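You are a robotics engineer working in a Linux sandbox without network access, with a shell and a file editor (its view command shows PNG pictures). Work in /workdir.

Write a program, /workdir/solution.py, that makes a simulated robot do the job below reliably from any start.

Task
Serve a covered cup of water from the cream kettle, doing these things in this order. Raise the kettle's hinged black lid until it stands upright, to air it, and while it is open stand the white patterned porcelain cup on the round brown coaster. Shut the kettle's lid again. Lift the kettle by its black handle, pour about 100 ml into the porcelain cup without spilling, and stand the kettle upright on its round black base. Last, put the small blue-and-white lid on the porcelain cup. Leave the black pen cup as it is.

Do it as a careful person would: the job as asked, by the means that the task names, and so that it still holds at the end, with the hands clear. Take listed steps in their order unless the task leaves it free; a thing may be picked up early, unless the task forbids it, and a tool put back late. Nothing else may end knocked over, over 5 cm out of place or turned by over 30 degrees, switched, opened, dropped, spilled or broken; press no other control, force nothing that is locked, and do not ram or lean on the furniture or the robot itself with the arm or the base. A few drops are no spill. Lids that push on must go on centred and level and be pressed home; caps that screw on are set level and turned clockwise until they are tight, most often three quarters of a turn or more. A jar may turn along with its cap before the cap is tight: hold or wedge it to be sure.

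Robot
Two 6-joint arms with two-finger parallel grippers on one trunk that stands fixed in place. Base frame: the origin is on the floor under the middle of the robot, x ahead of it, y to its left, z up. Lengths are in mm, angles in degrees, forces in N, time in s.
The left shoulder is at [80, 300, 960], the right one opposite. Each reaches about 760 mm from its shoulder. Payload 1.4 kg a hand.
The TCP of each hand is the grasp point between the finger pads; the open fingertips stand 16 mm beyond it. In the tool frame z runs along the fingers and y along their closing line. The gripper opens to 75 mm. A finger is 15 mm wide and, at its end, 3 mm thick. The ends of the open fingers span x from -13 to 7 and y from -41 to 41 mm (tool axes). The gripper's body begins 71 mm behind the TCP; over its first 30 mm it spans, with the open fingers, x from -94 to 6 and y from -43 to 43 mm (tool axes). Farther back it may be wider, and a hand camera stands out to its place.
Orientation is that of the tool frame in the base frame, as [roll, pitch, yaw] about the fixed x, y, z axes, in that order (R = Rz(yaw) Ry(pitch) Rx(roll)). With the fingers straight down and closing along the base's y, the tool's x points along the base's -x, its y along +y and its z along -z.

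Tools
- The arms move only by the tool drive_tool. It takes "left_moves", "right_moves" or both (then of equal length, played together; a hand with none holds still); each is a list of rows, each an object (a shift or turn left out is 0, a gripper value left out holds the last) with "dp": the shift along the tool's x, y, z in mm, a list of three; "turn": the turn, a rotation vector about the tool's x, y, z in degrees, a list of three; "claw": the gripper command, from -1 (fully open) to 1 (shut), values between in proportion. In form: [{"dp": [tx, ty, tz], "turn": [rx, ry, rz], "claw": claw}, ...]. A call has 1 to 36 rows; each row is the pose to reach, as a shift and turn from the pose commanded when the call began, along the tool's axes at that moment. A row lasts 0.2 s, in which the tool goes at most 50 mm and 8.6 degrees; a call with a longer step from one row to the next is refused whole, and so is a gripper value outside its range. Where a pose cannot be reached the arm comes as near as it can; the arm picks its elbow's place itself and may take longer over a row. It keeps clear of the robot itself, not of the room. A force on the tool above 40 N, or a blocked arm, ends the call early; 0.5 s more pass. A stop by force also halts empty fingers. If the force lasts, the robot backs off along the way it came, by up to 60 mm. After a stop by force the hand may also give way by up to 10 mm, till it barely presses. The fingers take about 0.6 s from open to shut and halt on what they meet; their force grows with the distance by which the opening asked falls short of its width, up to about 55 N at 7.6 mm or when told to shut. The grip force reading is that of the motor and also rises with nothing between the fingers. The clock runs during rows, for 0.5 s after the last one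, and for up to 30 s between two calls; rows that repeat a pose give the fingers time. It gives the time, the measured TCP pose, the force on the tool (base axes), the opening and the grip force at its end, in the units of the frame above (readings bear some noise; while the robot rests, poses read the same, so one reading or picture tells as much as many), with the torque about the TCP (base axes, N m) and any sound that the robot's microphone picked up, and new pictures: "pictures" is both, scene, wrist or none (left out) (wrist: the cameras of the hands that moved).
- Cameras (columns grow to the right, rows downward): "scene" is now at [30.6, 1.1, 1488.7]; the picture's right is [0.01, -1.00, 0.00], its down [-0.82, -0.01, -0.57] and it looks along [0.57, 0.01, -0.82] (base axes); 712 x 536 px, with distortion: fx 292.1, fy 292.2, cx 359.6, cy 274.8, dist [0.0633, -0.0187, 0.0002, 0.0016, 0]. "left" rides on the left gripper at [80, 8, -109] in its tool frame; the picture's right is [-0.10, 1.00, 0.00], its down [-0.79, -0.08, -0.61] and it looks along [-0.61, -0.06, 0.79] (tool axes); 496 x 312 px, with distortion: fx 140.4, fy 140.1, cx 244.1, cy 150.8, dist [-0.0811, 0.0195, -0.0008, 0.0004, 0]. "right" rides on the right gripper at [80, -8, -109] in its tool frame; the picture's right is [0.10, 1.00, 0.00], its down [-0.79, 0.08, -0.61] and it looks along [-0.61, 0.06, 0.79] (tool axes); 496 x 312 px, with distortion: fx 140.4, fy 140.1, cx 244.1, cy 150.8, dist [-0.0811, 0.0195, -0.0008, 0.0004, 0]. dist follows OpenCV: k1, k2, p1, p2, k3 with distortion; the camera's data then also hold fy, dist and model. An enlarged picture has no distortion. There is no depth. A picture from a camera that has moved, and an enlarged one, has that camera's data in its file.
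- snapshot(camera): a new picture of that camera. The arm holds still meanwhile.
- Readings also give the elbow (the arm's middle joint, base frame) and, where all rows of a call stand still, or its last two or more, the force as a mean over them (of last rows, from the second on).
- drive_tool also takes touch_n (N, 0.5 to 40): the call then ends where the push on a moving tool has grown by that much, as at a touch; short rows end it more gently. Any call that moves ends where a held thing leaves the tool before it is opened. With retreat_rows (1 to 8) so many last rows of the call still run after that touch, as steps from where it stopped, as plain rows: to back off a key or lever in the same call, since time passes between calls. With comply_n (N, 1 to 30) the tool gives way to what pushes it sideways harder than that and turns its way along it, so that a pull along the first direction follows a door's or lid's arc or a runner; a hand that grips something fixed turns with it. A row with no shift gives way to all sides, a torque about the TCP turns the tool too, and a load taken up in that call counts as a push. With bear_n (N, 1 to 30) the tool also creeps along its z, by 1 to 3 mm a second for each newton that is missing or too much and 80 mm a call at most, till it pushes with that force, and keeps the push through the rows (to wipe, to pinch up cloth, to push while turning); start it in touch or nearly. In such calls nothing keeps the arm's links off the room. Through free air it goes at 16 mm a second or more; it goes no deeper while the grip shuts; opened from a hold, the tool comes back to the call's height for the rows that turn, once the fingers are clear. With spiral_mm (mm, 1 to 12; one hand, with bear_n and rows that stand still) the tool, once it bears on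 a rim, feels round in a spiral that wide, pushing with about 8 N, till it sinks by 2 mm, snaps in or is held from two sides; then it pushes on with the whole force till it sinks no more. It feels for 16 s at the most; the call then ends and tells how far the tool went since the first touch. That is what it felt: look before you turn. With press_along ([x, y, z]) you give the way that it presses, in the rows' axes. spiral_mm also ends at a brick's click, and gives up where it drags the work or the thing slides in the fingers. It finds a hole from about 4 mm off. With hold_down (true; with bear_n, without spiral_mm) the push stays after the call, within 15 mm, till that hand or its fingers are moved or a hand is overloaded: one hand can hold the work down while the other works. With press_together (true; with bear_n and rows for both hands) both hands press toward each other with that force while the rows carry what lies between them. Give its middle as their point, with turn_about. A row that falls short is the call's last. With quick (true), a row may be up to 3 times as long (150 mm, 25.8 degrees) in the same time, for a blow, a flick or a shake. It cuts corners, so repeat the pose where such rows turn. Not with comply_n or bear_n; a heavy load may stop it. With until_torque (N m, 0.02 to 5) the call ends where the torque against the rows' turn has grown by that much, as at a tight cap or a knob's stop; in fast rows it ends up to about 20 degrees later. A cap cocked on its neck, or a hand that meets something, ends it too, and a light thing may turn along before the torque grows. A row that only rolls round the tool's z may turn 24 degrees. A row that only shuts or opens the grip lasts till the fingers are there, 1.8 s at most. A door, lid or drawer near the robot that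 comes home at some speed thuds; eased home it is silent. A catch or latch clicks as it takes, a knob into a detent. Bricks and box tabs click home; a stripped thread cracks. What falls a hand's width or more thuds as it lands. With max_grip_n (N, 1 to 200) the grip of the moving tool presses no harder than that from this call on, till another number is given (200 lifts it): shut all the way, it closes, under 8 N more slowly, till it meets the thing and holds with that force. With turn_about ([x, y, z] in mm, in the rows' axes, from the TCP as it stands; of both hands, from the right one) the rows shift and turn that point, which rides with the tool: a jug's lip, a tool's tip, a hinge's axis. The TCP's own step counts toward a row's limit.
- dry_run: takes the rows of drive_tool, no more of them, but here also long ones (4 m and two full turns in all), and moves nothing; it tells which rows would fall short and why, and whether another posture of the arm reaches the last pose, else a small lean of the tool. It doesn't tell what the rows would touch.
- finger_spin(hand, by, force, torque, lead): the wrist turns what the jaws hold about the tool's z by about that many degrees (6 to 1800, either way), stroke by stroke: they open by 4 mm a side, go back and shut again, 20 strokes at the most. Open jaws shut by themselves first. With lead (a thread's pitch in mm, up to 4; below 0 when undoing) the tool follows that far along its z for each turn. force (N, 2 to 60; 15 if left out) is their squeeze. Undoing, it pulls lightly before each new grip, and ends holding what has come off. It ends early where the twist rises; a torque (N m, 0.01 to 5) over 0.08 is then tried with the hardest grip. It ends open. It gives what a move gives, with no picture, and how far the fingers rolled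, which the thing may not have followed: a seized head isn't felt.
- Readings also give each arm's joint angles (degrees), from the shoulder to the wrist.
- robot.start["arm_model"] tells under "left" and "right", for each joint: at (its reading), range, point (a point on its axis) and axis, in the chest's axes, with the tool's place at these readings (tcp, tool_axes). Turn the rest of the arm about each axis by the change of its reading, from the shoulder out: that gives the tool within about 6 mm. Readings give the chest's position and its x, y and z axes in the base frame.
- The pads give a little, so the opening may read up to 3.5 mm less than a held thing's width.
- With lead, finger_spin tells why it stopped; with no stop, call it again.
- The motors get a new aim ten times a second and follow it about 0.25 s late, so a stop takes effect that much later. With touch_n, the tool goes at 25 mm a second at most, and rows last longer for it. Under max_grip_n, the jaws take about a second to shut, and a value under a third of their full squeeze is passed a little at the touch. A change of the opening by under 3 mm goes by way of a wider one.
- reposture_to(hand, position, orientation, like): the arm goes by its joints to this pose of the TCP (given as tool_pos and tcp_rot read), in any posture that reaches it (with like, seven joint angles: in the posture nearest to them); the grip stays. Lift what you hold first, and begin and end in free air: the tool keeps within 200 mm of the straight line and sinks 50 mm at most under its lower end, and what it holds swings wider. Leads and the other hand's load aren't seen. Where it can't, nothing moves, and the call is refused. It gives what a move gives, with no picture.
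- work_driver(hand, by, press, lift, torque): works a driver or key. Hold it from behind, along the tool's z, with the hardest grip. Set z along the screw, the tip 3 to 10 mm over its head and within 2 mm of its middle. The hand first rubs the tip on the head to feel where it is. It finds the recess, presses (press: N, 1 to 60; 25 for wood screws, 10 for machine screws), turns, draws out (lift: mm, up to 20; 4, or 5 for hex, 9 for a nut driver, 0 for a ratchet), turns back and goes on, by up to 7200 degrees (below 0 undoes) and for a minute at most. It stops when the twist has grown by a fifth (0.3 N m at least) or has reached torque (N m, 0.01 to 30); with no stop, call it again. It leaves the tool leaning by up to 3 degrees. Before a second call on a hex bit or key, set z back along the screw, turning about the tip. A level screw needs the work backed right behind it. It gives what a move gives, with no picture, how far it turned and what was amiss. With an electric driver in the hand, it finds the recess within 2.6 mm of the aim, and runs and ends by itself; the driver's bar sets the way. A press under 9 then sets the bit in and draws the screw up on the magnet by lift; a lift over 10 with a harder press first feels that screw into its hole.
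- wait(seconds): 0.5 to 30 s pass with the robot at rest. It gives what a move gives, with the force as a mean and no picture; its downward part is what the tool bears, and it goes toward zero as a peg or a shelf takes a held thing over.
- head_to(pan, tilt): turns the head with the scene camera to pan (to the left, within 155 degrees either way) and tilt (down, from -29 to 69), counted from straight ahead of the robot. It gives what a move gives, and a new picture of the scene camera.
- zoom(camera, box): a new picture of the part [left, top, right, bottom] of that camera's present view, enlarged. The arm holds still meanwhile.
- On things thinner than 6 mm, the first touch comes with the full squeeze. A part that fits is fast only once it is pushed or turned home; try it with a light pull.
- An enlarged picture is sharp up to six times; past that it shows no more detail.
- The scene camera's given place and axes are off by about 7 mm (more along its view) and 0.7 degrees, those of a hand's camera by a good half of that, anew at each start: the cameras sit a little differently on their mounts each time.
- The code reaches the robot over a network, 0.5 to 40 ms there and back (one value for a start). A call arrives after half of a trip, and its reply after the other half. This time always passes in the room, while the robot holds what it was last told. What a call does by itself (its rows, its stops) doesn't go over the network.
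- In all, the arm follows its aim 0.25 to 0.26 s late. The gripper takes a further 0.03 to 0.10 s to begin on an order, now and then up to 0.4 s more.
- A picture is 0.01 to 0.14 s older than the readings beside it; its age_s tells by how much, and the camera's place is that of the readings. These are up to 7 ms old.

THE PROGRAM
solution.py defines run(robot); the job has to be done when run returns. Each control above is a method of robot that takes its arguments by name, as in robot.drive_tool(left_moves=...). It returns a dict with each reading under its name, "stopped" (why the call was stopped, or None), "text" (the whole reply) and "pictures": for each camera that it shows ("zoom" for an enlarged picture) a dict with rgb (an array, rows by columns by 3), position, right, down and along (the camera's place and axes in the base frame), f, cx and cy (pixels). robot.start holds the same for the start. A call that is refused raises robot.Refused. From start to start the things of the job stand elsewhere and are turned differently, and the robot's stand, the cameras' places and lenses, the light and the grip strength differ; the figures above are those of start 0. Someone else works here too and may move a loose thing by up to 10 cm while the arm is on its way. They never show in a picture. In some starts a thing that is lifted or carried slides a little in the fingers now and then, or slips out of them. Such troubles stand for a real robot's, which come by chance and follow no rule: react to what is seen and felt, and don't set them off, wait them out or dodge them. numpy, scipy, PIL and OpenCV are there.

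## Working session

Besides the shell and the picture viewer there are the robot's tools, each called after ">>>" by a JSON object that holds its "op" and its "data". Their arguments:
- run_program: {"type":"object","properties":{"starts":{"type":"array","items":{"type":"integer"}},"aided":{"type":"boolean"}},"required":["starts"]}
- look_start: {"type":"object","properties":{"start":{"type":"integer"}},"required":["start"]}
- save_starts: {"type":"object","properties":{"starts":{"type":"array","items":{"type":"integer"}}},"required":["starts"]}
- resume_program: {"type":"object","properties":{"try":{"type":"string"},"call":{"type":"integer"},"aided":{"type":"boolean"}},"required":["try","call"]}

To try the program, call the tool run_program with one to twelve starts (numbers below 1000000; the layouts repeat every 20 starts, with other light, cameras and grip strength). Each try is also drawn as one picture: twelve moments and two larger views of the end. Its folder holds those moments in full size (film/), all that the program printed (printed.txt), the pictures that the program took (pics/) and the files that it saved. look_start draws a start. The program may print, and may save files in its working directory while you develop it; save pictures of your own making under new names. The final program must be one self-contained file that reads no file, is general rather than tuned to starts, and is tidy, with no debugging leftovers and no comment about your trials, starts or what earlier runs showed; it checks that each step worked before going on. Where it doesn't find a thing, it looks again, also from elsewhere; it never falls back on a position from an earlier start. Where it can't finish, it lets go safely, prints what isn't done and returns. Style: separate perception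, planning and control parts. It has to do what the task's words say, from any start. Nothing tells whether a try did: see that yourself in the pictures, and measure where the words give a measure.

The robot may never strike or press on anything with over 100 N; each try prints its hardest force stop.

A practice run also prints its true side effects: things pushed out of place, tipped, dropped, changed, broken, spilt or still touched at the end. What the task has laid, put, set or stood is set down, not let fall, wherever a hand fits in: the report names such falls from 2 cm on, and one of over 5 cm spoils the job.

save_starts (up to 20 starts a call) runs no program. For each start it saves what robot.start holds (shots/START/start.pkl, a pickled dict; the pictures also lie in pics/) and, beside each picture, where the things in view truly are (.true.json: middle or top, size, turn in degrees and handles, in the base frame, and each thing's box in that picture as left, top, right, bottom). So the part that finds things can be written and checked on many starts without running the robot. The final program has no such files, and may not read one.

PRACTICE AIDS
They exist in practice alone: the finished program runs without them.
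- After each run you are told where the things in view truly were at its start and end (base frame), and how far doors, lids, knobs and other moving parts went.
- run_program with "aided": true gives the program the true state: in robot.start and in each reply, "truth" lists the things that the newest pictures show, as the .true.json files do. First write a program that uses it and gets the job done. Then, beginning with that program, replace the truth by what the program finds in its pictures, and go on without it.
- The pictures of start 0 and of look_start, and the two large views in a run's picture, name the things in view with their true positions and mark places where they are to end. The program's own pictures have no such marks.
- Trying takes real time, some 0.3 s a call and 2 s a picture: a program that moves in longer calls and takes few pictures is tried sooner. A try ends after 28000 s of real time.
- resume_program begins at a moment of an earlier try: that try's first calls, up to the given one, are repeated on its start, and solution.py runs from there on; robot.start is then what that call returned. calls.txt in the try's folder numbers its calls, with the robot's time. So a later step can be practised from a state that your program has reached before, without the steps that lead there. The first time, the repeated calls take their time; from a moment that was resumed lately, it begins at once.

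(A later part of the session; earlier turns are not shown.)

```bash
cd /workdir && cat src/c3_eyes.py src/d_planning.py
```

```text
# ======================================================================================
# Perception, third part: what the job asks of the cameras
# ======================================================================================

SURE = {"kettle": 0.5, "cup": 0.6, "cup lid": 0.65, "coaster": 0.65, "base": 0.45, "pen cup": 0.5}  # least scores
FIXED = 0.01  # a spread that leaves no freedom
DESK_CORNERS = np.array(list(product((420, 950), (-520, 520), [DESK])))


def hull(name, pose, lid_angle=0.0):
    """Points that enclose a thing."""
    posts = POSTS[name] + (OPEN_LID_POSTS if name == "kettle" and lid_angle > 10 else [])
    return pose.at(np.vstack([ring(radius, z, 8) + (x, y, 0) for x, y, radius, top in posts for z in (0, top)]))


def spread_of(name, shift, turn):
    return (shift, shift, shift, turn, turn, turn if name == "kettle" else FIXED)


def desk_spread(name, camera):
    rise, lean = (10, 0.7) if camera == "scene" else (25, 3)
    return (25, 25, rise, lean, lean, 10 if name == "kettle" else FIXED)


def is_sure(name, fit, strictness=1.0):
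    """Whether a fit is good enough; the less of the thing shows, the better that has to fit."""
    return fit.share > 0.15 and fit.score > strictness * (SURE[name] + 0.8 * max(0, 0.45 - fit.share))


class Eyes:
    """The head's camera gives the scene. A hand's camera gives things as that hand's readings would have them."""

    def __init__(self, link):
        self.link = link
        self.pictures = dict(link.reading["pictures"])
        self.starts = {side: link.hand(side) for side in SIDES}
        self.shifts = {camera: np.zeros(3) for camera in self.pictures}  # the errors found in their places

    def turn_head(self, pan, tilt):
        self.pictures["scene"] = self.link.call("head_to", pan=pan, tilt=tilt)["pictures"]["scene"]

    def look(self, camera, points, border):
        """An enlarged view of these points, with a border in mm."""
        plain, shift = View(self.pictures[camera]), self.shifts[camera]
        seen = np.vstack([points + sign * border * axis for axis in np.eye(3) for sign in (1, -1)])
        if camera != "scene":
            hand = self.link.hand(camera)
            seen, shift = (self.starts[camera] @ hand.inverse()).at(seen), hand.R @ shift
        pixels = plain.project(seen)
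        low = np.clip(pixels.min(0), 0, plain.size - 30)
        box = [int(value) for value in (*low, *np.clip(pixels.max(0), low + 30, plain.size))]
        view = View(self.link.call("zoom", camera=camera, box=box)["pictures"]["zoom"], shift)
        view.blockers = np.vstack([self.robot_balls(side, camera) for side in SIDES])
        return view

    def robot_balls(self, side, camera):
        hand = self.link.hand(side)
        fingers = placed(hand, finger_balls(self.link.width(side)))
        return np.vstack([fingers, placed(hand, PALM[2:4]) if side == camera else arm_balls(side, hand)])

    @staticmethod
    def block(view, things, but):
        view.blockers = np.vstack([view.blockers] + [placed(pose, BALLS[name]) for name, pose in things.items()
                                                     if name in BALLS and name != but])
        return view

    def calibrate(self, side):
        """Find how a hand's camera sits on its mount, from the fingers in its picture."""
        hand, width = self.link.hand(side), self.link.width(side)
        view = self.look(side, hand.at(finger_balls(width)[:8, :3]), 16)
        view.blockers = view.blockers[:0]
        fit = lock_on(view, lambda eye: fingers_outline(eye, width), hand, 9, (4, 4, 4, FIXED, FIXED, FIXED))
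        if fit.score > 0.4:
            self.shifts[side] = self.shifts[side] - hand.inverse().at(fit.pose.p)
        return fit.score > 0.4

    # ---- the scene

    def confirm(self, name, guess, scene, camera):
        """The scene with this thing as the camera sees it near the guess, or None if it isn't there."""
        view = self.block(self.look(camera, hull(name, guess, LID_OPEN), 30), scene.things, name)
        spread = desk_spread(name, camera)
        fit = lock_on(view, shape_of(name, scene.lid_angle), guess, 21, spread)
        if name == "kettle":
            scene = scene._replace(lid_angle=best_lid_angle(view, fit.pose))
            fit = refine(view, shape_of(name, scene.lid_angle), fit.pose, guess, spread, (4, 2.5, 2))
        return scene.having(name, fit.pose.upright()) if is_sure(name, fit) else None

    def search(self, name, scene, camera="scene"):
        """The scene with this thing wherever the camera sees it on the desk, or None."""
        view = self.block(self.look(camera, DESK_CORNERS, 60), scene.things, name)
        guesses = [best_bearing(view, place) if name == "kettle" else Pose(place) for place in scan_desk(view, name, 5)]
        fits = [refine(view, shape_of(name, scene.lid_angle), guess, guess, desk_spread(name, camera), (8, 5, 4, 3))
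                for guess in guesses]
        for fit in sorted(fits, key=lambda fit: -fit.score)[:3]:
            found = fit.score > 0.4 and self.confirm(name, fit.pose.upright(), scene, camera)
            if found:
                return found
        return None

    def screened(self, name, scene):
        """Whether the arms or the other things hide this thing's place from the head."""
        view = View(self.pictures["scene"], self.shifts["scene"])
        view.blockers = np.vstack([self.robot_balls(side, "scene") for side in SIDES])
        outline = shape_of(name)(scene.things[name].inverse().at(view.eye)).placed(scene.things[name])
        return self.block(view, scene.things, name).shows(outline.points).mean() < 0.4

    def find(self, name, scene):
        """The scene brought up to date for this thing, which is left out if it is gone from sight."""
        if name not in scene.things:
            return self.search(name, scene) or scene
        return (self.confirm(name, scene.things[name], scene, "scene") or self.search(name, scene)
                or (scene if self.screened(name, scene) else scene.without(name)))

    def survey(self, scene):
        for name in SURE:
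            scene = self.find(name, scene)
        return scene

    def first_survey(self):
        """What the head finds, with its height corrected so that the things stand on the desk."""
        self.turn_head(0, 48)
        scene = self.survey(Scene({}, 0.0, np.array(self.pictures["scene"]["position"], float)))
        error = np.median([pose.p[2] - DESK for pose in scene.things.values()] or [0]) * UP
        self.shifts["scene"] = self.shifts["scene"] - error
        return scene.shifted(-error)

    # ---- what the hands' cameras see

    def search_aside(self, side, name, scene):
        """Like search, with a hand's camera. The kettle, where it is known, ties that view to the head's."""
        found = self.search(name, scene, side)
        if found is None:
            return scene
        pose = found.things[name]
        if "kettle" in scene.things:
            with suppress(Trouble):
                kettle = scene.things["kettle"]
                pose = kettle @ self.close_up(side, "kettle", kettle, 60, scene.lid_angle).inverse() @ pose
        return found.having(name, Pose(np.append(pose.p[:2], DESK), pose.upright().R))

    def close_up(self, side, name, guess, leeway, lid_angle=0.0, others=None):
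        """A standing thing, as a hand's camera sees it near the guess."""
        view = self.block(self.look(side, hull(name, guess, lid_angle), leeway), others or {}, name)
        fit = lock_on(view, shape_of(name, lid_angle), guess, leeway, spread_of(name, leeway, leeway / 5))
        if not is_sure(name, fit, 0.85):
            raise Trouble(f"the {side} hand's camera does not find the {name}")
        return fit.pose

    def grip(self, side, name, grip):
        """The hand's pose in the frame of the small thing that it holds, or None if that isn't seen well."""
        hand = self.link.hand(side)
        guesses = [hand @ other.inverse() for other in slipped_grips(name, grip)]
        fit = track(self.look(side, hull(name, guesses[0]), 30), name, guesses, 6)
        return fit.pose.inverse() @ hand if is_sure(name, fit, 0.8) else None

    def follow(self, name, guesses, scene):
        """A held thing as the head sees it, or None where too little of it shows. The likeliest guess comes first."""
        view = self.block(self.look("scene", hull(name, guesses[0]), 60), scene.things, name)
        fit = track(view, name, guesses, 18)
        return fit.pose if is_sure(name, fit) else None

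    def water(self, camera, cup, others):
        """How much water (ml) the cup holds. Its pose is given as this camera has it."""
        view = self.block(self.look(camera, hull("cup", cup), 9), others, "cup")
        fit = lock_on(view, shape_of("cup"), cup, 9, spread_of("cup", 9, 1))
        if not is_sure("cup", fit, 0.85):
            raise Trouble("the cup is not seen where the water is to go")
        view.blockers = view.blockers[:0]
        return volume_at(water_level(view, fit.pose))


def track(view, name, guesses, leeway):
    """Fit a thing at the first guess; unless that fits well, try the others that match best."""
    shape, spread = shape_of(name), spread_of(name, leeway, 6)
    fits = [lock_on(view, shape, guesses[0], leeway, spread)]
    if not is_sure(name, fits[0], 1.1):
        shifts = np.array(list(product((-6, 0, 6), repeat=2))) @ view.axes[:2]
        scores = [match(view, in_sight(view, shape, pose), shifts, 4).max() for pose in guesses]
        fits += [lock_on(view, shape, guesses[k], leeway, spread) for k in np.argsort(scores)[-5:]]
    return max(fits, key=lambda fit: fit.score)


def slipped_grips(name, grip):
    """The grip, then where else the hand may be on a thing that has slid in its fingers."""
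    if name != "kettle":
        return [grip] + [grip.turned(rot(grip.R[:, 1], turn), grip.p).backed(back)
                         for turn, back in product(range(-40, 41, 10), (0, 6))]
    shifts = [np.array([x, grip.p[1], z]) - grip.p for x, z in [(-78, 178)] + HANDLE[1:6]]
    return [grip] + [grip.turned(rot(Y, nod) @ rot(UP, swing), grip.p).shifted(shift)
                     for shift, nod, swing in product(shifts, range(-70, 51, 10), (-12, 0, 12))]


# ======================================================================================
# Planning
# ======================================================================================

PARKED = {side: Pose(np.array([240.0, 390.0 * chain.sign, 1030.0]), tool_axes(20 * chain.sign, 70))
          for side, chain in CHAINS.items()}
LOOKOUTS = {side: Pose(np.array([500.0, 340.0 * chain.sign, 1100.0]), tool_axes(-40 * chain.sign, 45))
            for side, chain in CHAINS.items()}
TRUNK = (0, 0, 130, 2000)


class Room:
    """What one arm has to keep clear of."""

    def __init__(self, scene, side, target=None, held=None):
        self.side, self.chain = side, CHAINS[side]
        other = PARKED[other_side(side)].p
        posts = [(TRUNK, None), ((other[0] - 20, other[1], 100, 2000), None)]
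        for name, pose in scene.things.items():
            raised = OPEN_LID_POSTS if name == "kettle" and scene.lid_angle > 10 else []
            for x, y, radius, height in POSTS[name] + raised if name != held else []:
                centre = pose.at([x, y, height])
                posts.append(((centre[0], centre[1], radius, centre[2]), name))
        self.posts = np.array([post for post, _ in posts], float)
        self.others = self.posts[[name is None or name != target for _, name in posts]]

    @staticmethod
    def gap(shape, posts):
        across = apart(shape[:, None], posts[None]) - posts[:, 2]
        above = shape[:, 2:3] - posts[:, 3]
        gaps = np.where((across > 0) & (above > 0), np.hypot(across, above), np.maximum(across, above))
        return (gaps - shape[:, 3:]).min(initial=np.inf)

    def margin(self, hand, load=None):
        """The least room (mm) to the arm's limits and to the things around; load is in the tool frame."""
        reach = self.chain.room(hand)
        if reach < 0:
            return reach - 100
        body = arm_balls(self.side, hand)
        tips = placed(hand, FINGERS if load is None else np.vstack([FINGERS, load]))
        return min(3 + reach / 1.5, (body[:, 2] - body[:, 3]).min() - DESK,
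                   self.gap(body[body[:, 0] > 170], self.posts), self.gap(tips, self.others))

    def least(self, hands, load=None):
        least = np.inf
        for hand in hands:
            least = min(least, self.margin(hand, load))
            if least < 0:
                break
        return least


def merit(option):
    """Of an option (margin, cost, plan): room counts up to 30 mm, and the cost is taken off."""
    return min(option[0], 30) - option[1]


def best(options, what):
    options = [option for option in options if option[0] > 3]
    if not options:
        raise Trouble(f"there is no way to {what}")
    return max(options, key=merit)[2]


def free_way(room, start, end):
    """A way for the empty hand, even in the joints, with a high stop if need be."""
    def through(stops):
        way = []
        for a, b in zip(stops, stops[1:]):
            qa, qb = room.chain.joints(a), room.chain.joints(b)
            count = int(max(a.gap(b)[0] / 30, abs(qb - qa).max() / 5)) + 1
            way += [room.chain.pose(qa + (qb - qa) * (i + 1) / count) for i in range(count)]
        return way

    def raised(pose, rise, pull):
        return pose.shifted(rise * UP - pull * flat(bearing_of(pose.p - room.chain.root)))

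    wanted = min(30, room.margin(start), room.margin(end)) - 3
    found = []
    for rise, pull in sorted(product((0, 60, 130, 200), (0, 70, 140)), key=sum):
        high = [raised(start, rise, pull), raised(end, rise, pull)]
        for stops in [high[:1], high[1:], high] if rise + pull else [[]]:
            if all(room.chain.room(stop) > 0 for stop in stops):
                way = through([start] + stops + [end])
                found.append((room.least(way), way))
                if found[-1][0] >= wanted:
                    return way
    return max(found, key=lambda option: option[0])[1]


def carry_way(room, name, start, end, hand_for, heights):
    """Poses of a held thing from start to end: upright, as low as may be, and round what is in the way."""
    load = placed(hand_for(start).inverse() @ start, BALLS[name])
    across = flat(bearing_of(end.p - start.p) + 90)
    swerves, options = (0, 40, -40, 80, -80, 130, -130, 200, -200), []
    for cost, height, first, second in sorted((h / 4 + (abs(a) + abs(b) + abs(a - b)) / 80, h, a, b)
                                              for h, a, b in product(heights, swerves, swerves)):
        if any(option[0] > 3 and merit(option) > 30 - cost for option in options):
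            break
        a, b = (pose.shifted((max(DESK + height, start.p[2], end.p[2]) - pose.p[2]) * UP) for pose in (start, end))
        stops = [start, a, a.towards(b, 0.25).shifted(first * across), a.towards(b, 0.75).shifted(second * across), b, end]
        options.append((room.least(map(hand_for, subdivide(stops[1:-1], 30, 10)), load), cost, stops))
    return best(options, f"carry the {name}")


class Grasp(NamedTuple):
    side: str
    grip: Pose  # the hand in the thing's frame
    approach: np.ndarray  # from there to where the hand waits, in the hand's frame
    target: str

    def at(self, thing):
        return thing @ self.grip

    def before(self, thing):
        return self.at(thing) @ Pose(self.approach)


def within_reach(grasp, planned, seen):
    """The hand at the grasp on the thing as it is seen; turned as seen too, as far as the arm allows."""
    aligned = grasp.at(seen)
    plain = Pose(aligned.p, grasp.at(planned).R)
    hands = [aligned.towards(plain, part) for part in (0, 0.5, 1)]
    hands += [plain.turned(rot(unit(np.cross(plain.R[:, 2], UP)), rise), plain.p) for rise in (3, 6)]
    return max(hands, key=lambda hand: min(CHAINS[grasp.side].room(hand), 8))


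def plan_knob(scene):
    """Take the knob of the kettle's lid from the side, so that the hand mostly rolls with the lid."""
    kettle, options = scene.things["kettle"], []
    for side, hand, slant, pitch in product(SIDES, (1, -1), range(-30, 31, 5), (2, 6, 15)):
        room = Room(scene._replace(lid_angle=0), side, "kettle")
        grip = Pose(KNOB + (pitch / 5 - 3) * UP, tool_axes(-hand * (90 - slant), pitch)).backed(4)
        grasp = Grasp(side, grip, 15 * grip.R[2] - 60 * UP, "kettle lid")
        lids = [lid_pose(kettle, angle) for angle in (0, 30, 60, LID_OPEN + 3)]
        margin = room.least([grasp.at(lid) for lid in lids] + [grasp.before(lid) for lid in lids[::3]])
        cost = abs(slant) / 5 + pitch / 5 + max(strain(side, grasp.at(lid)) for lid in lids[::3])
        options.append((margin, cost, grasp))
    return best(options, "reach the kettle's lid")


def strain(side, hand):
    """A cost for a bent wrist and a long reach."""
    joints, room = CHAINS[side].solve(hand)
    return abs(joints[4]) / 20 + apart(hand.p, CHAINS[side].root) / 200 + max(0, 25 - room)


def plan_transfer(scene, name, goal, grips, approach):
    """A grasp on a round thing and its pose at the goal, which may be turned about the upright."""
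    thing, options = Pose(scene.things[name].p), []
    for side in SIDES:
        pick, place = Room(scene, side, name), Room(scene, side, scene.under(goal, name), name)
        root = CHAINS[side].root
        for grip, cost in grips:
            def choose(room, point):
                choices = []
                for turn in range(-45, 46, 15):
                    R = rot(UP, bearing_of(point - root) + turn)
                    hand = Pose(point, R) @ grip
                    margin = room.least([hand, hand @ Pose(approach(grip)), hand.shifted(45 * UP)])
                    choices.append((min(margin, 30) - abs(turn) / 10, margin, R))
                return max(choices, key=lambda choice: choice[0])
            first, last = choose(pick, thing.p), choose(place, goal)
            grasp = Grasp(side, Pose(np.zeros(3), first[2]) @ grip, approach(grip), name)
            margin = min(first[1], last[1])
            cost += min(margin, 30) - min(first[0], last[0]) + strain(side, grasp.at(thing))
            options.append((margin, cost, (grasp, Pose(goal, last[2] @ first[2].T))))
    return best(options, f"move the {name}")


def plan_cup(scene):
    """Pinch the cup's wall at its rim, since the cup is wider than the gripper opens."""
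    grips = []
    for pitch, hand in product((25, 30, 35, 42, 50, 60), (1, -1)):
        depth = min(6, pitch / 2 - 12)
        point = np.array([0, hand * (CUP_RADIUS + CUP_BORE) / 2, CUP_HEIGHT - depth])
        grips.append((Pose(point, tool_axes(0, pitch)), (60 - pitch) / 3))
    return plan_transfer(scene, "cup", scene.seat("cup"), grips, lambda grip: 35 * grip.R[2] - 35 * UP)


def plan_cup_lid(scene):
    """Take the cup's lid by its knob with the fingertips."""
    grips = []
    for pitch in (35, 45, 55, 68):
        R = tool_axes(0, pitch)
        grips.append((Pose((CUP_LID_HEIGHT - 2) * UP - R @ [-1, 0, 9], R), (68 - pitch) / 4))
    return plan_transfer(scene, "cup lid", scene.seat("cup lid"), grips, lambda grip: 15 * grip.R[2] - 30 * UP)


def pouring(cup, bearing, tilt):
    """The kettle's pose at a tilt: the lip nears the cup as the foot swings up behind."""
    R = rot(UP, bearing) @ rot(Y, tilt)
    lip = cup.p - np.interp(tilt, (0, 30, 60, 72), (75, 62, 26, 16)) * flat(bearing)
    lip[2] = max(cup.p[2] + CUP_HEIGHT + 26, DESK + 52 + LIP[2] * cos(tilt))
    return Pose(lip - R @ LIP, R)


def pourer_balls(side, hand, kettle):
    return np.vstack([arm_balls(side, hand), placed(hand, FINGERS), placed(kettle, BALLS["kettle"])])


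def view_into_cup(eye, cup, shape):
    """How much of the cup's far wall is seen past these balls, from 0 to 1."""
    wall = cup.p + CUP_BORE * flat(bearing_of(cup.p - eye) + np.arange(-50, 51, 10)) + 45 * UP
    return 1 - hidden(eye, wall, shape + (0, 0, 0, 6)).mean()


def pour_options(scene, side, hand_for):
    room, cup = Room(scene, side, "cup", "kettle"), scene.things["cup"]
    for bearing in range(-180, 180, 10):
        poses = [pouring(cup, bearing, tilt) for tilt in (84, 0, 15, 30, 45, 60, 94)]
        hands = [hand_for(pose) for pose in poses]
        margin = room.least(hands, placed(hands[0].inverse() @ poses[0], BALLS["kettle"]))
        if margin > 3:
            blind = max(0, 0.7 - view_into_cup(scene.eye, cup, pourer_balls(side, hands[0], poses[0])))
            yield margin, 25 * blind + 2 * strain(side, hands[0]), bearing


def stand_options(scene, side, hand_for, spot):
    room = Room(scene, side, scene.under(spot, "kettle"), "kettle")
    for bearing in range(-180, 180, 10):
        kettle = Pose(spot, rot(UP, bearing))
        hand = hand_for(kettle)
        margin = min(room.least([hand, hand.shifted(45 * UP)], placed(hand.inverse() @ kettle, BALLS["kettle"])),
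                     room.margin(hand.backed(85)))
        yield margin, strain(side, hand) - min(room.chain.room(hand), 70) / 10, kettle


def plan_watch(scene, side, pourer):
    """A pose from which the free hand's camera looks into the cup; pourer lists the other's balls at each tilt."""
    room, cup, others, options = Room(scene, side), scene.things["cup"], np.vstack(pourer), []
    axes = np.array([tool_axes(bearing_of(cup.p - room.chain.root) + turn, pitch, roll) for turn, pitch, roll
                     in product(range(-60, 61, 20), range(10, 80, 15), range(-100, 101, 20))])
    for bearing, slope, distance in product(range(0, 360, 10), (48, 54), (230, 280, 340)):
        sight = -cos(slope) * flat(bearing) - sin(slope) * UP
        eye = cup.p + CUP_HEIGHT * UP - distance * sight
        view = view_into_cup(eye, cup, pourer[0])
        x, y, z = (sight @ axes).T
        for R in axes[(view > 0.7) & (-0.35 * z < x) & (x < -0.05 * z) & (abs(y) < z)]:
            hand = Pose(eye - R @ camera_mount(side), R)
            margin = room.margin(hand)
            if margin > 0:
                shape = np.vstack([arm_balls(side, hand), placed(hand, FINGERS)])
                gap = (norm(shape[:, None, :3] - others[:, :3], axis=2) - shape[:, 3:] - others[:, 3]).min()
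                options.append((min(margin, gap - 30), distance / 30 + 8 * abs(sight @ R[:, 1]) - 20 * view, hand))
    return best(options, "watch the cup")


def plan_pour(scene, side, hand_for):
    """The bearing to pour along, and where the free hand is to watch from (None if the head sees enough)."""
    cup, free = scene.things["cup"], other_side(side)
    for margin, _, bearing in sorted(pour_options(scene, side, hand_for), key=merit, reverse=True):
        poses = [pouring(cup, bearing, tilt) for tilt in (84, 60, 30, 0)]
        pourer = [pourer_balls(side, hand_for(pose), pose) for pose in poses]
        if view_into_cup(scene.eye, cup, pourer[0]) > 0.6:
            return bearing, None
        with suppress(Trouble):
            return bearing, plan_watch(scene.having("kettle", poses[-1]), free, pourer)
    raise Trouble("there is no way to pour")


def plan_handle(scene, pour):
    """Take the handle's top bar from the side, one finger under it, so that nothing hangs on friction."""
    kettle, options = scene.things["kettle"], []
    for side, hand, slant in product(SIDES, (1, -1), (2, 12)):
        grip = Pose(TOP_BAR, tool_axes(-hand * (90 - slant), 0, hand * 90)).backed(slant / 3 - 1.5)
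        grasp = Grasp(side, grip, -85 * UP, "kettle")
        margin = Room(scene, side, "kettle").least([grasp.at(kettle), grasp.before(kettle)])
        if margin < 0:
            continue
        cost = slant / 2 + strain(side, grasp.at(kettle))
        later = [pour_options(scene, side, grasp.at)] if pour else []
        later += [stand_options(scene, side, grasp.at, scene.seat("kettle"))] if "base" in scene.things else []
        for choices in later:
            room, price, _ = max(choices, key=merit, default=(-1, 0, None))
            margin, cost = min(margin, room), cost + price
        options.append((margin, cost, grasp))
    return best(options, "handle the kettle")
```

```bash
cd /workdir && cat src/e_control.py
```

```text
# ======================================================================================
# Control
# ======================================================================================

class Link:
    """The robot's calls, with the latest readings kept."""

    def __init__(self, robot):
        self.robot, self.reading = robot, robot.start

    def call(self, name, **arguments):
        try:
            reply = getattr(self.robot, name)(**arguments)
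        except self.robot.Refused as refusal:
            raise Trouble(f"{name} was refused: {refusal}") from None
        if "left_tool_pos" in reply:
            self.reading = reply
        return reply

    def hand(self, side):
        angles = self.reading[side + "_tcp_rot"]
        return Pose(np.array(self.reading[side + "_tool_pos"], float),
                    Rotation.from_euler("xyz", angles, degrees=True).as_matrix())

    def width(self, side):
        return self.reading[side + "_width"]


class Arm:
    """One arm. Its joints are springs with friction, so each command leads its goal by both."""

    STIFFNESS = np.radians([80, 80, 80, 10, 10, 10])  # N m per degree
    FRICTION = np.array([0.25, 0.7, 0.65, 0.5, 0.3, 0.35])  # degrees of lead that start a joint

    def __init__(self, link, side):
        self.link, self.side, self.chain = link, side, CHAINS[side]
        self.goal = self.sent = self.pose
        self.sense, self.trim = np.zeros(6), np.zeros(6)
        self.weight, self.centre = 0.0, np.zeros(3)

    @property
    def pose(self):
        return self.link.hand(self.side)

    @property
    def width(self):
        return self.link.width(self.side)

    @property
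    def laden(self):
        return self.weight > 5

    def sag(self, q):
        return self.chain.torques(q, self.weight, self.centre) / self.STIFFNESS

    def friction(self, q):
        return self.FRICTION + 0.05 * abs(self.sag(q))

    def lead(self, q):
        return self.sag(q) + self.sense * self.friction(q)

    def aim(self, goal):
        """The command that takes the hand on to this goal."""
        q, room = self.chain.solve(goal)
        if room < -1:
            raise Trouble(f"the {self.side} arm does not reach")
        self.sense = np.clip(self.sense + 4 * (q - self.chain.joints(self.goal)) / self.FRICTION, -1, 1)
        self.goal = goal
        return self.command(q + self.lead(q) + self.trim)

    def command(self, q):
        low = np.maximum(self.chain.LOW + 0.3, [-999, -999, self.chain.BEND + 4, -999, -999, -999])
        return self.chain.pose(np.clip(q, low, self.chain.HIGH - 0.3))

    def jump(self, command):
        """Go by the joints. Unlike rows, this allows for the sag under a heavy load."""
        reply = self.link.call("reposture_to", hand=self.side, position=command.p.tolist(),
                               orientation=Rotation.from_matrix(command.R).as_euler("xyz", degrees=True).tolist())
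        self.sent = command
        self.check(reply)

    def rows(self, commands, claw=None, **options):
        commands = subdivide([self.sent] + commands, 45, 8)
        for first in range(0, len(commands), 36):
            part = [self.sent.inverse() @ command for command in commands[first:first + 36]]
            moves = [{"dp": row.p.tolist(), "turn": turn_of(row.R).tolist()} for row in part]
            if claw is not None:
                moves = [dict(move, claw=claw) for move in moves]
            reply = self.link.call("drive_tool", **{self.side + "_moves": moves}, **options)
            self.sent = self.sent @ part[-1]
            self.check(reply)

    def check(self, reply):
        if reply["stopped"] or "out of reach" in reply["text"]:
            self.goal = self.sent = self.pose
            self.sense, self.trim = np.zeros(6), np.zeros(6)
            raise Trouble(reply["stopped"] or f"the {self.side} arm fell short")

    def send(self, commands):
        if self.laden:
            for command in commands:
                self.jump(command)
        else:
            self.rows(commands)

    def follow(self, way):
        """Along these poses, easing out at the end."""
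        before = ([self.goal] + way)[-2]
        way = way[:-1] + [before.towards(way[-1], part) for part in (0.55, 0.85, 1)]
        self.send([self.aim(pose) for pose in way])

    def move(self, *stops, step=20, turn=5):
        self.follow(subdivide([self.goal, *stops], step, turn))

    def step(self, goal, learn=True):
        """One short step under load, learning from the joints that slid what the load model misses."""
        before = self.chain.joints(self.pose)
        self.jump(self.aim(goal))
        q = self.chain.joints(self.pose)
        sliding = (q - before) * self.sense > 0.12
        missed = self.chain.joints(self.sent) - q - self.lead(q) - self.trim
        self.trim = self.trim + 0.3 * learn * sliding * missed

    def settle(self):
        """Nudge the joints till the hand reads what it should."""
        distance, angle, tries, parts = (2.5, 1.0, 4, (1,)) if self.laden else (1.5, 0.6, 6, (0.5, 1))
        goal, last = self.chain.joints(self.goal), None
        for _ in range(tries):
            off, turned = self.pose.gap(self.goal)
            if off < distance and turned < angle:
                break
            q, sent = self.chain.joints(self.pose), self.chain.joints(self.sent)
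            push = np.sign(goal - q) * (abs(goal - q) > 0.06)
            stuck = 0 if last is None else abs(q - last) < 0.03
            sense = np.where(push != 0, push, self.sense)
            nudge = abs(push) * (goal - q) + (0.7 * (sense - self.sense) + 0.4 * stuck * push) * self.friction(goal)
            self.sense, last = sense, q
            self.send([self.command(sent + part * nudge) for part in parts])
        if self.weight:
            q = self.chain.joints(self.pose)
            self.trim = self.chain.joints(self.sent) - q - self.lead(q)

    def reach(self, *stops, **options):
        self.move(*stops, **options)
        self.settle()

    def bear(self, weight, centre=None, sink=0.0):
        """Take up a load, or hand it back to its support, without moving it."""
        self.centre = self.centre if centre is None else centre
        start, trim, goal = self.weight, self.trim, self.goal
        count = int(abs(weight - start) / 3) + 1
        for part in np.arange(1, count + 1) / count:
            self.weight, self.trim = start + part * (weight - start), (1 - part) * trim
            self.jump(self.aim(goal.shifted(-part * sink * UP)))

    def relax(self):
        """Rest where the hand is now."""
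        self.goal, self.weight = self.pose, 0.0
        self.sense, self.trim = np.zeros(6), np.zeros(6)
        self.jump(self.goal)

    def rest(self):
        """Give the fingers time to come to rest."""
        for _ in range(4):
            width = self.width
            self.link.call("wait", seconds=0.5)
            if abs(self.width - width) < 0.5:
                break

    def open(self, width):
        self.rows([self.sent] * 2, claw=1 - 2 * width / 75)

    def shut(self, force):
        self.rows([self.sent] * 2, claw=1.0, max_grip_n=force)
```

```bash
cd /workdir && cat src/f_job.py
```

```text
# ======================================================================================
# The job
# ======================================================================================

class Handling(NamedTuple):
    opening: float
    force: float
    widths: tuple  # the least and the most that the gripper reads with a sound hold
    weight: float
    centre: tuple  # of the weight, in the thing's frame


HANDLING = {
    "kettle lid": Handling(48, 12, (10, 30), 0.0, (0, 0, 0)),
    "cup": Handling(40, 25, (2.5, 14), 2.2, (0, 0, 40)),
    "kettle": Handling(46, 200, (15, 44), 11.5, (-16, 0, 70)),
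    "cup lid": Handling(44, 20, (8, 22), 0.8, (0, 0, 10)),
}
PORTION, ENOUGH = 100.0, 88.0  # ml
LOW_CARRY, KETTLE_CARRY = (20, 35, 60, 110, 135), (50, 75, 125)  # heights to choose from


class Hold:
    """A thing in a hand. It ties the hand's readings to where the head sees the thing."""

    def __init__(self, arm, name, grip):
        self.arm, self.name, self.grip, self.width = arm, name, grip, arm.width
        self.shift, self.twist = np.zeros(3), np.eye(3)

    def corrected(self, hand):
        return Pose(hand.p + self.shift, self.twist @ hand.R)

    def thing_at(self, hand):
        return self.corrected(hand) @ self.grip.inverse()

    def hand_for(self, thing):
        hand = thing @ self.grip
        return Pose(hand.p - self.shift, self.twist.T @ hand.R)

    @property
    def pose(self):
        return self.thing_at(self.arm.pose)

    def seen_at(self, thing):
        hand, read = thing @ self.grip, self.arm.pose
        self.shift, self.twist = hand.p - read.p, hand.R @ read.R.T

    def slid_to(self, thing):
        """Like seen_at, but a change of the thing's slant, or a jump, is put down to the grip."""
        grip = (thing.inverse() @ self.corrected(self.arm.pose)).squared()
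        self.grip = grip if norm(grip.p - self.grip.p) > 16 else Pose(self.grip.p, grip.R)
        self.seen_at(thing)

    def leaning(self, thing):
        """This upright pose, tipped over the front of its foot by what the wrist can't make up for."""
        poses = [thing.turned(rot(thing.R[:, 1], lean), thing.at(KETTLE_RADIUS * X)) for lean in range(0, 61, 3)]
        return next((pose for pose in poses if abs(self.arm.chain.joints(self.hand_for(pose))[5]) < 108), thing)

    def is_jolted(self):
        return abs(self.arm.width - self.width) > 0.8

    def is_sound(self):
        least, most = HANDLING[self.name].widths
        return least < self.arm.width < most

    def check(self):
        if self.is_jolted():
            self.arm.rest()
        self.width = self.arm.width
        if not self.is_sound():
            raise Trouble(f"the {self.name} is not in the fingers, which are {self.width:.0f} mm apart")


class Step(NamedTuple):
    what: str
    needs: tuple
    act: Callable
    done: Callable


class Job:
    TRIES = 6

    def __init__(self, robot):
        self.link = Link(robot)
        self.arms = {side: Arm(self.link, side) for side in SIDES}
        self.eyes = Eyes(self.link)
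        self.scene = self.grasp = self.hold = self.origin = None
        self.aired, self.served = False, 0.0
        self.steps = [
            Step("raise the kettle's lid", ("kettle",), lambda: self.swing_lid(LID_OPEN + 3),
                 lambda: self.aired or self.scene.lid_angle > 74),
            Step("stand the cup on the coaster", ("cup", "coaster"), lambda: self.transfer(plan_cup),
                 lambda: self.scene.seated("cup")),
            Step("shut the kettle's lid", ("kettle",), lambda: self.swing_lid(-1),
                 lambda: self.aired and self.scene.lid_angle < 4),
            Step("pour the water", ("kettle", "cup"), self.serve, lambda: self.served > ENOUGH),
            Step("stand the kettle on its base", ("kettle", "base"), self.serve, lambda: self.scene.seated("kettle")),
            Step("put the lid on the cup", ("cup lid", "cup"), lambda: self.transfer(plan_cup_lid),
                 lambda: self.scene.seated("cup lid"))]

    def do(self):
        """Work on the first step that the cameras don't show to be done, till there is none."""
        tries, left = Counter(), self.steps
        try:
            self.get_ready()
            while left := self.steps_left():
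                tries[left[0].what] += 1
                if tries[left[0].what] > self.TRIES:
                    raise Trouble(f"{self.TRIES} tries to {left[0].what} failed")
                self.attempt(left[0])
        except Trouble as trouble:
            print(f"Stopped, because {trouble}. Not done: {'; '.join(step.what for step in left)}.")
        else:
            print(f"Done: the covered cup holds about {self.served:.0f} ml.")

    def steps_left(self):
        self.aired = self.aired or (self.scene.lid_angle > 74 and self.scene.seated("cup"))
        return [step for step in self.steps if not step.done()]

    def attempt(self, step):
        try:
            for name in step.needs:
                self.look_for(name)
            step.act()
        except Trouble as trouble:
            print(f"While trying to {step.what}: {trouble}.")
        self.put_back()
        self.withdraw()
        self.scene = self.eyes.survey(self.scene)

    def get_ready(self):
        for side, arm in self.arms.items():
            arm.move(arm.goal.shifted(100 * UP), step=30)
            seen = self.eyes.calibrate(side)
            arm.move(PARKED[side], step=30)
            if not seen:
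                self.eyes.calibrate(side)
        self.scene = self.eyes.first_survey()

    def look_for(self, name):
        """Make sure that a thing's place is known: what the head misses, a hand seeks from the side."""
        for side in SIDES:
            if name not in self.scene.things:
                self.travel(side, LOOKOUTS[side])
                self.scene = self.eyes.search_aside(side, name, self.scene)
                self.travel(side, PARKED[side])
        if name not in self.scene.things:
            raise Trouble(f"the {name} is not to be seen")

    def has_moved(self, name):
        """Look at a thing again, and tell whether it has left its place."""
        scene = self.scene_now()
        before, self.scene = scene.things.get(name), self.eyes.find(name, scene)
        if name not in self.scene.things:
            raise Trouble(f"the {name} is not to be seen")
        return before is None or apart(before.p, self.scene.things[name].p) > 12

    def scene_now(self):
        return self.scene.having(self.hold.name, self.hold.pose) if self.hold else self.scene

    # ---- taking, carrying and letting go

    def travel(self, side, goal):
        """Move an empty hand."""
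        self.arms[side].follow(free_way(Room(self.scene_now(), side), self.arms[side].goal, goal))

    def park(self, side):
        if self.arms[side].goal.gap(PARKED[side])[0] > 30:
            self.travel(side, PARKED[side])

    def take(self, grasp):
        """Close in on a thing under the hand's camera and grip it. Gives the hold."""
        arm, name, handling = self.arms[grasp.side], grasp.target, HANDLING[grasp.target]
        whole = "kettle" if name == "kettle lid" else name
        arm.open(handling.opening)
        self.travel(grasp.side, grasp.before(self.scene.frame(name)))
        if self.has_moved(whole):
            raise Trouble(f"the {whole} has been moved")
        self.grasp, self.origin, seen = grasp, self.scene.frame(name), self.scene
        for part, leeway in ((0.6, 36), (0.25, 12), (0.0, 9)):
            pose = self.eyes.close_up(grasp.side, whole, seen.things[whole], leeway, seen.lid_angle)
            seen = seen.having(whole, pose)
            arm.reach(within_reach(grasp, self.origin, seen.frame(name)) @ Pose(part * grasp.approach))
        arm.shut(handling.force)
        hold = Hold(arm, name, seen.frame(name).inverse() @ arm.goal)
        hold.check()
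        hold.seen_at(self.origin)
        return hold

    def pick_up(self, grasp, height):
        hold = self.hold = self.take(grasp)
        handling = HANDLING[hold.name]
        hold.arm.bear(handling.weight, hold.grip.inverse().at(handling.centre))
        self.convey([self.origin.shifted(height * UP)], step=10)
        self.observe()

    def observe(self):
        """See how the held thing lies in the fingers, and where that puts it."""
        hold = self.hold
        pried = hold.arm.width > hold.width + 2
        hold.check()
        if hold.name == "kettle":
            guesses = [hold.pose @ hold.grip @ grip.inverse() for grip in slipped_grips(hold.name, hold.grip)]
            hold.slid_to(self.eyes.follow(hold.name, guesses, self.scene) or hold.pose)
            if pried:
                raise Trouble("the kettle has slipped in the fingers")
        else:
            hold.grip = self.eyes.grip(hold.arm.side, hold.name, hold.grip) or hold.grip
            hold.seen_at(self.eyes.follow(hold.name, [hold.pose], self.scene) or hold.pose)

    def align(self):
        """Observe, and place a small thing by the support that its own hand's camera sees below it."""
        self.observe()
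        hold, support = self.hold, self.scene.under(self.hold.pose.p, self.hold.name)
        if support and hold.name != "kettle":
            held, below = hold.arm.pose @ hold.grip.inverse(), self.scene.things[support]
            guess = held @ hold.pose.inverse() @ below
            with suppress(Trouble):
                seen = self.eyes.close_up(hold.arm.side, support, guess, 21, others={hold.name: held})
                hold.seen_at(below @ seen.inverse() @ held)

    def convey(self, stops, step=24, turn=5):
        """Take the held thing through these poses; a heavy one step by step, with an eye on it."""
        hold, arm, count = self.hold, self.hold.arm, 0
        if arm.laden:
            while stops:
                way, count = subdivide([hold.thing_at(arm.goal), stops[0]], step, turn), count + 1
                arm.step(hold.hand_for(way[0]))
                stops = stops[len(way) == 1:]
                if hold.is_jolted() or count % 4 == 0:
                    self.observe()
        else:
            arm.follow([hold.hand_for(pose) for pose in subdivide([hold.thing_at(arm.goal), *stops], step, turn)])
            hold.check()

    def carry(self, end):
        hold = self.hold
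        heights = KETTLE_CARRY if hold.arm.laden else LOW_CARRY
        room = Room(self.scene, hold.arm.side, held=hold.name)
        self.convey(carry_way(room, hold.name, hold.pose, end, hold.hand_for, heights)[1:])

    def set_down(self, goal):
        """From a little above the goal. What has to come down leaning is rocked on to its foot in a loose grip."""
        hold, arm = self.hold, self.hold.arm
        for height in (14, 8):
            self.align()
            landing = hold.leaning(goal)
            self.convey([landing.shifted(height * UP)], step=8)
            arm.settle()
        for pose in subdivide([landing.shifted(8 * UP), landing.shifted(-4 * UP)], 5, 4):
            arm.step(hold.hand_for(pose), learn=False)
        arm.bear(0.0, sink=10 * arm.laden)
        self.scene, self.hold = self.scene.having(hold.name, goal), None
        if landing.gap(goal)[1] > 1:
            arm.shut(6)
            arm.move(arm.goal.shifted(hold.hand_for(goal).p - hold.hand_for(landing).p), step=6)

    def put_on_support(self, turn_for):
        """Carry the held thing over its support, which may be moved meanwhile, and set it down there."""
        name = self.hold.name
        support = SUPPORTS[name][0]
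        self.has_moved(support)
        for _ in range(4):
            turn = turn_for(self.scene.seat(name))
            self.carry(Pose(self.scene.seat(name) + 28 * UP, turn))
            self.observe()
            if not self.has_moved(support):
                return self.set_down(Pose(self.scene.seat(name), turn))
        raise Trouble(f"the {support} does not stay in place")

    def put_back(self):
        """Return whatever is still held to where it was taken from, or else stand it down where it is."""
        for home in (True, True, True, False, False):
            if self.hold and self.hold.is_sound():
                try:
                    with suppress(Trouble):
                        self.park(other_side(self.hold.arm.side))
                    self.observe()
                    here = self.hold.pose.upright()
                    goal = self.origin if home else Pose(np.append(here.p[:2], DESK), here.R)
                    self.convey([self.hold.leaning(here)])
                    self.carry(self.hold.leaning(goal).shifted(28 * UP))
                    self.set_down(goal)
                except Trouble as trouble:
                    print(f"While putting the {self.hold.name} back: {trouble}.")
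        self.hold = None

    def withdraw(self):
        """Open, back away and park."""
        if self.grasp:
            arm, grasp, self.grasp = self.arms[self.grasp.side], self.grasp, None
            with suppress(Trouble):
                arm.relax()
            arm.open(HANDLING[grasp.target].opening)
            with suppress(Trouble):
                arm.move(arm.goal @ Pose(grasp.approach), step=15)
        for side in 2 * SIDES:
            with suppress(Trouble):
                self.park(side)

    # ---- the steps

    def swing_lid(self, angle):
        hold = self.take(plan_knob(self.scene))
        kettle = self.scene.things["kettle"]
        angles = np.linspace(self.scene.lid_angle, angle, 22)[1:]
        hold.arm.follow([hold.hand_for(lid_pose(kettle, now)) for now in angles])
        hold.arm.settle()
        self.scene = self.scene._replace(lid_angle=angle)

    def transfer(self, plan):
        """Move a small thing on to its support."""
        grasp, goal = plan(self.scene)
        self.pick_up(grasp, 20)
        self.put_on_support(lambda seat: goal.R)

    def serve(self):
        """Lift the kettle, pour what the cup lacks, and stand the kettle on its base."""
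        self.pick_up(plan_handle(self.scene, self.served <= ENOUGH), 45)
        side, hand_for = self.hold.arm.side, self.hold.hand_for
        for _ in range(3):
            if self.served <= ENOUGH:
                self.pour(*plan_pour(self.scene, side, hand_for))
        self.put_on_support(lambda seat: best(stand_options(self.scene, side, hand_for, seat), "reach the base").R)

    def pour(self, bearing, lookout):
        cup, free = self.scene.things["cup"], other_side(self.hold.arm.side)
        self.carry(pouring(cup, bearing, 0))
        if lookout is not None:
            self.travel(free, lookout)
        self.observe()
        if self.has_moved("cup"):
            raise Trouble("the cup has been moved")
        camera, seen = ("scene", cup) if lookout is None else (free, self.eyes.close_up(free, "cup", cup, 60))

        def gauge():
            return self.eyes.water(camera, seen, self.scene_now().things)

        self.served = gauge()
        try:
            self.convey([pouring(cup, bearing, tilt) for tilt in (30, 60, 68)])
            self.observe()
            self.convey([pouring(cup, bearing, 72)])
            self.hold.arm.settle()
            self.meter(gauge, lambda tilt: pouring(cup, bearing, tilt), 72)
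            self.served = gauge()
        finally:
            tilt = angle_between(self.hold.pose.R[:, 2], UP)
            self.convey([pouring(cup, bearing, back) for back in (60, 30) if back <= tilt])
        self.convey([pouring(cup, bearing, 0)])
        self.park(free)

    def meter(self, gauge, pose_at, tilt):
        """Tip the kettle ever more slowly as the cup fills, allowing for the water that is on its way."""
        while tilt < 90:
            before, self.served = self.served, gauge()
            lack = PORTION - self.served - max(0, self.served - before)
            if lack < 3:
                return self.convey([pose_at(tilt - 8), pose_at(60)])
            tilt += np.clip(lack / 40, 0.2, 1)
            self.convey([pose_at(tilt)])
        raise Trouble("no more water is seen to reach the cup")


def run(robot):
    Job(robot).do()
```

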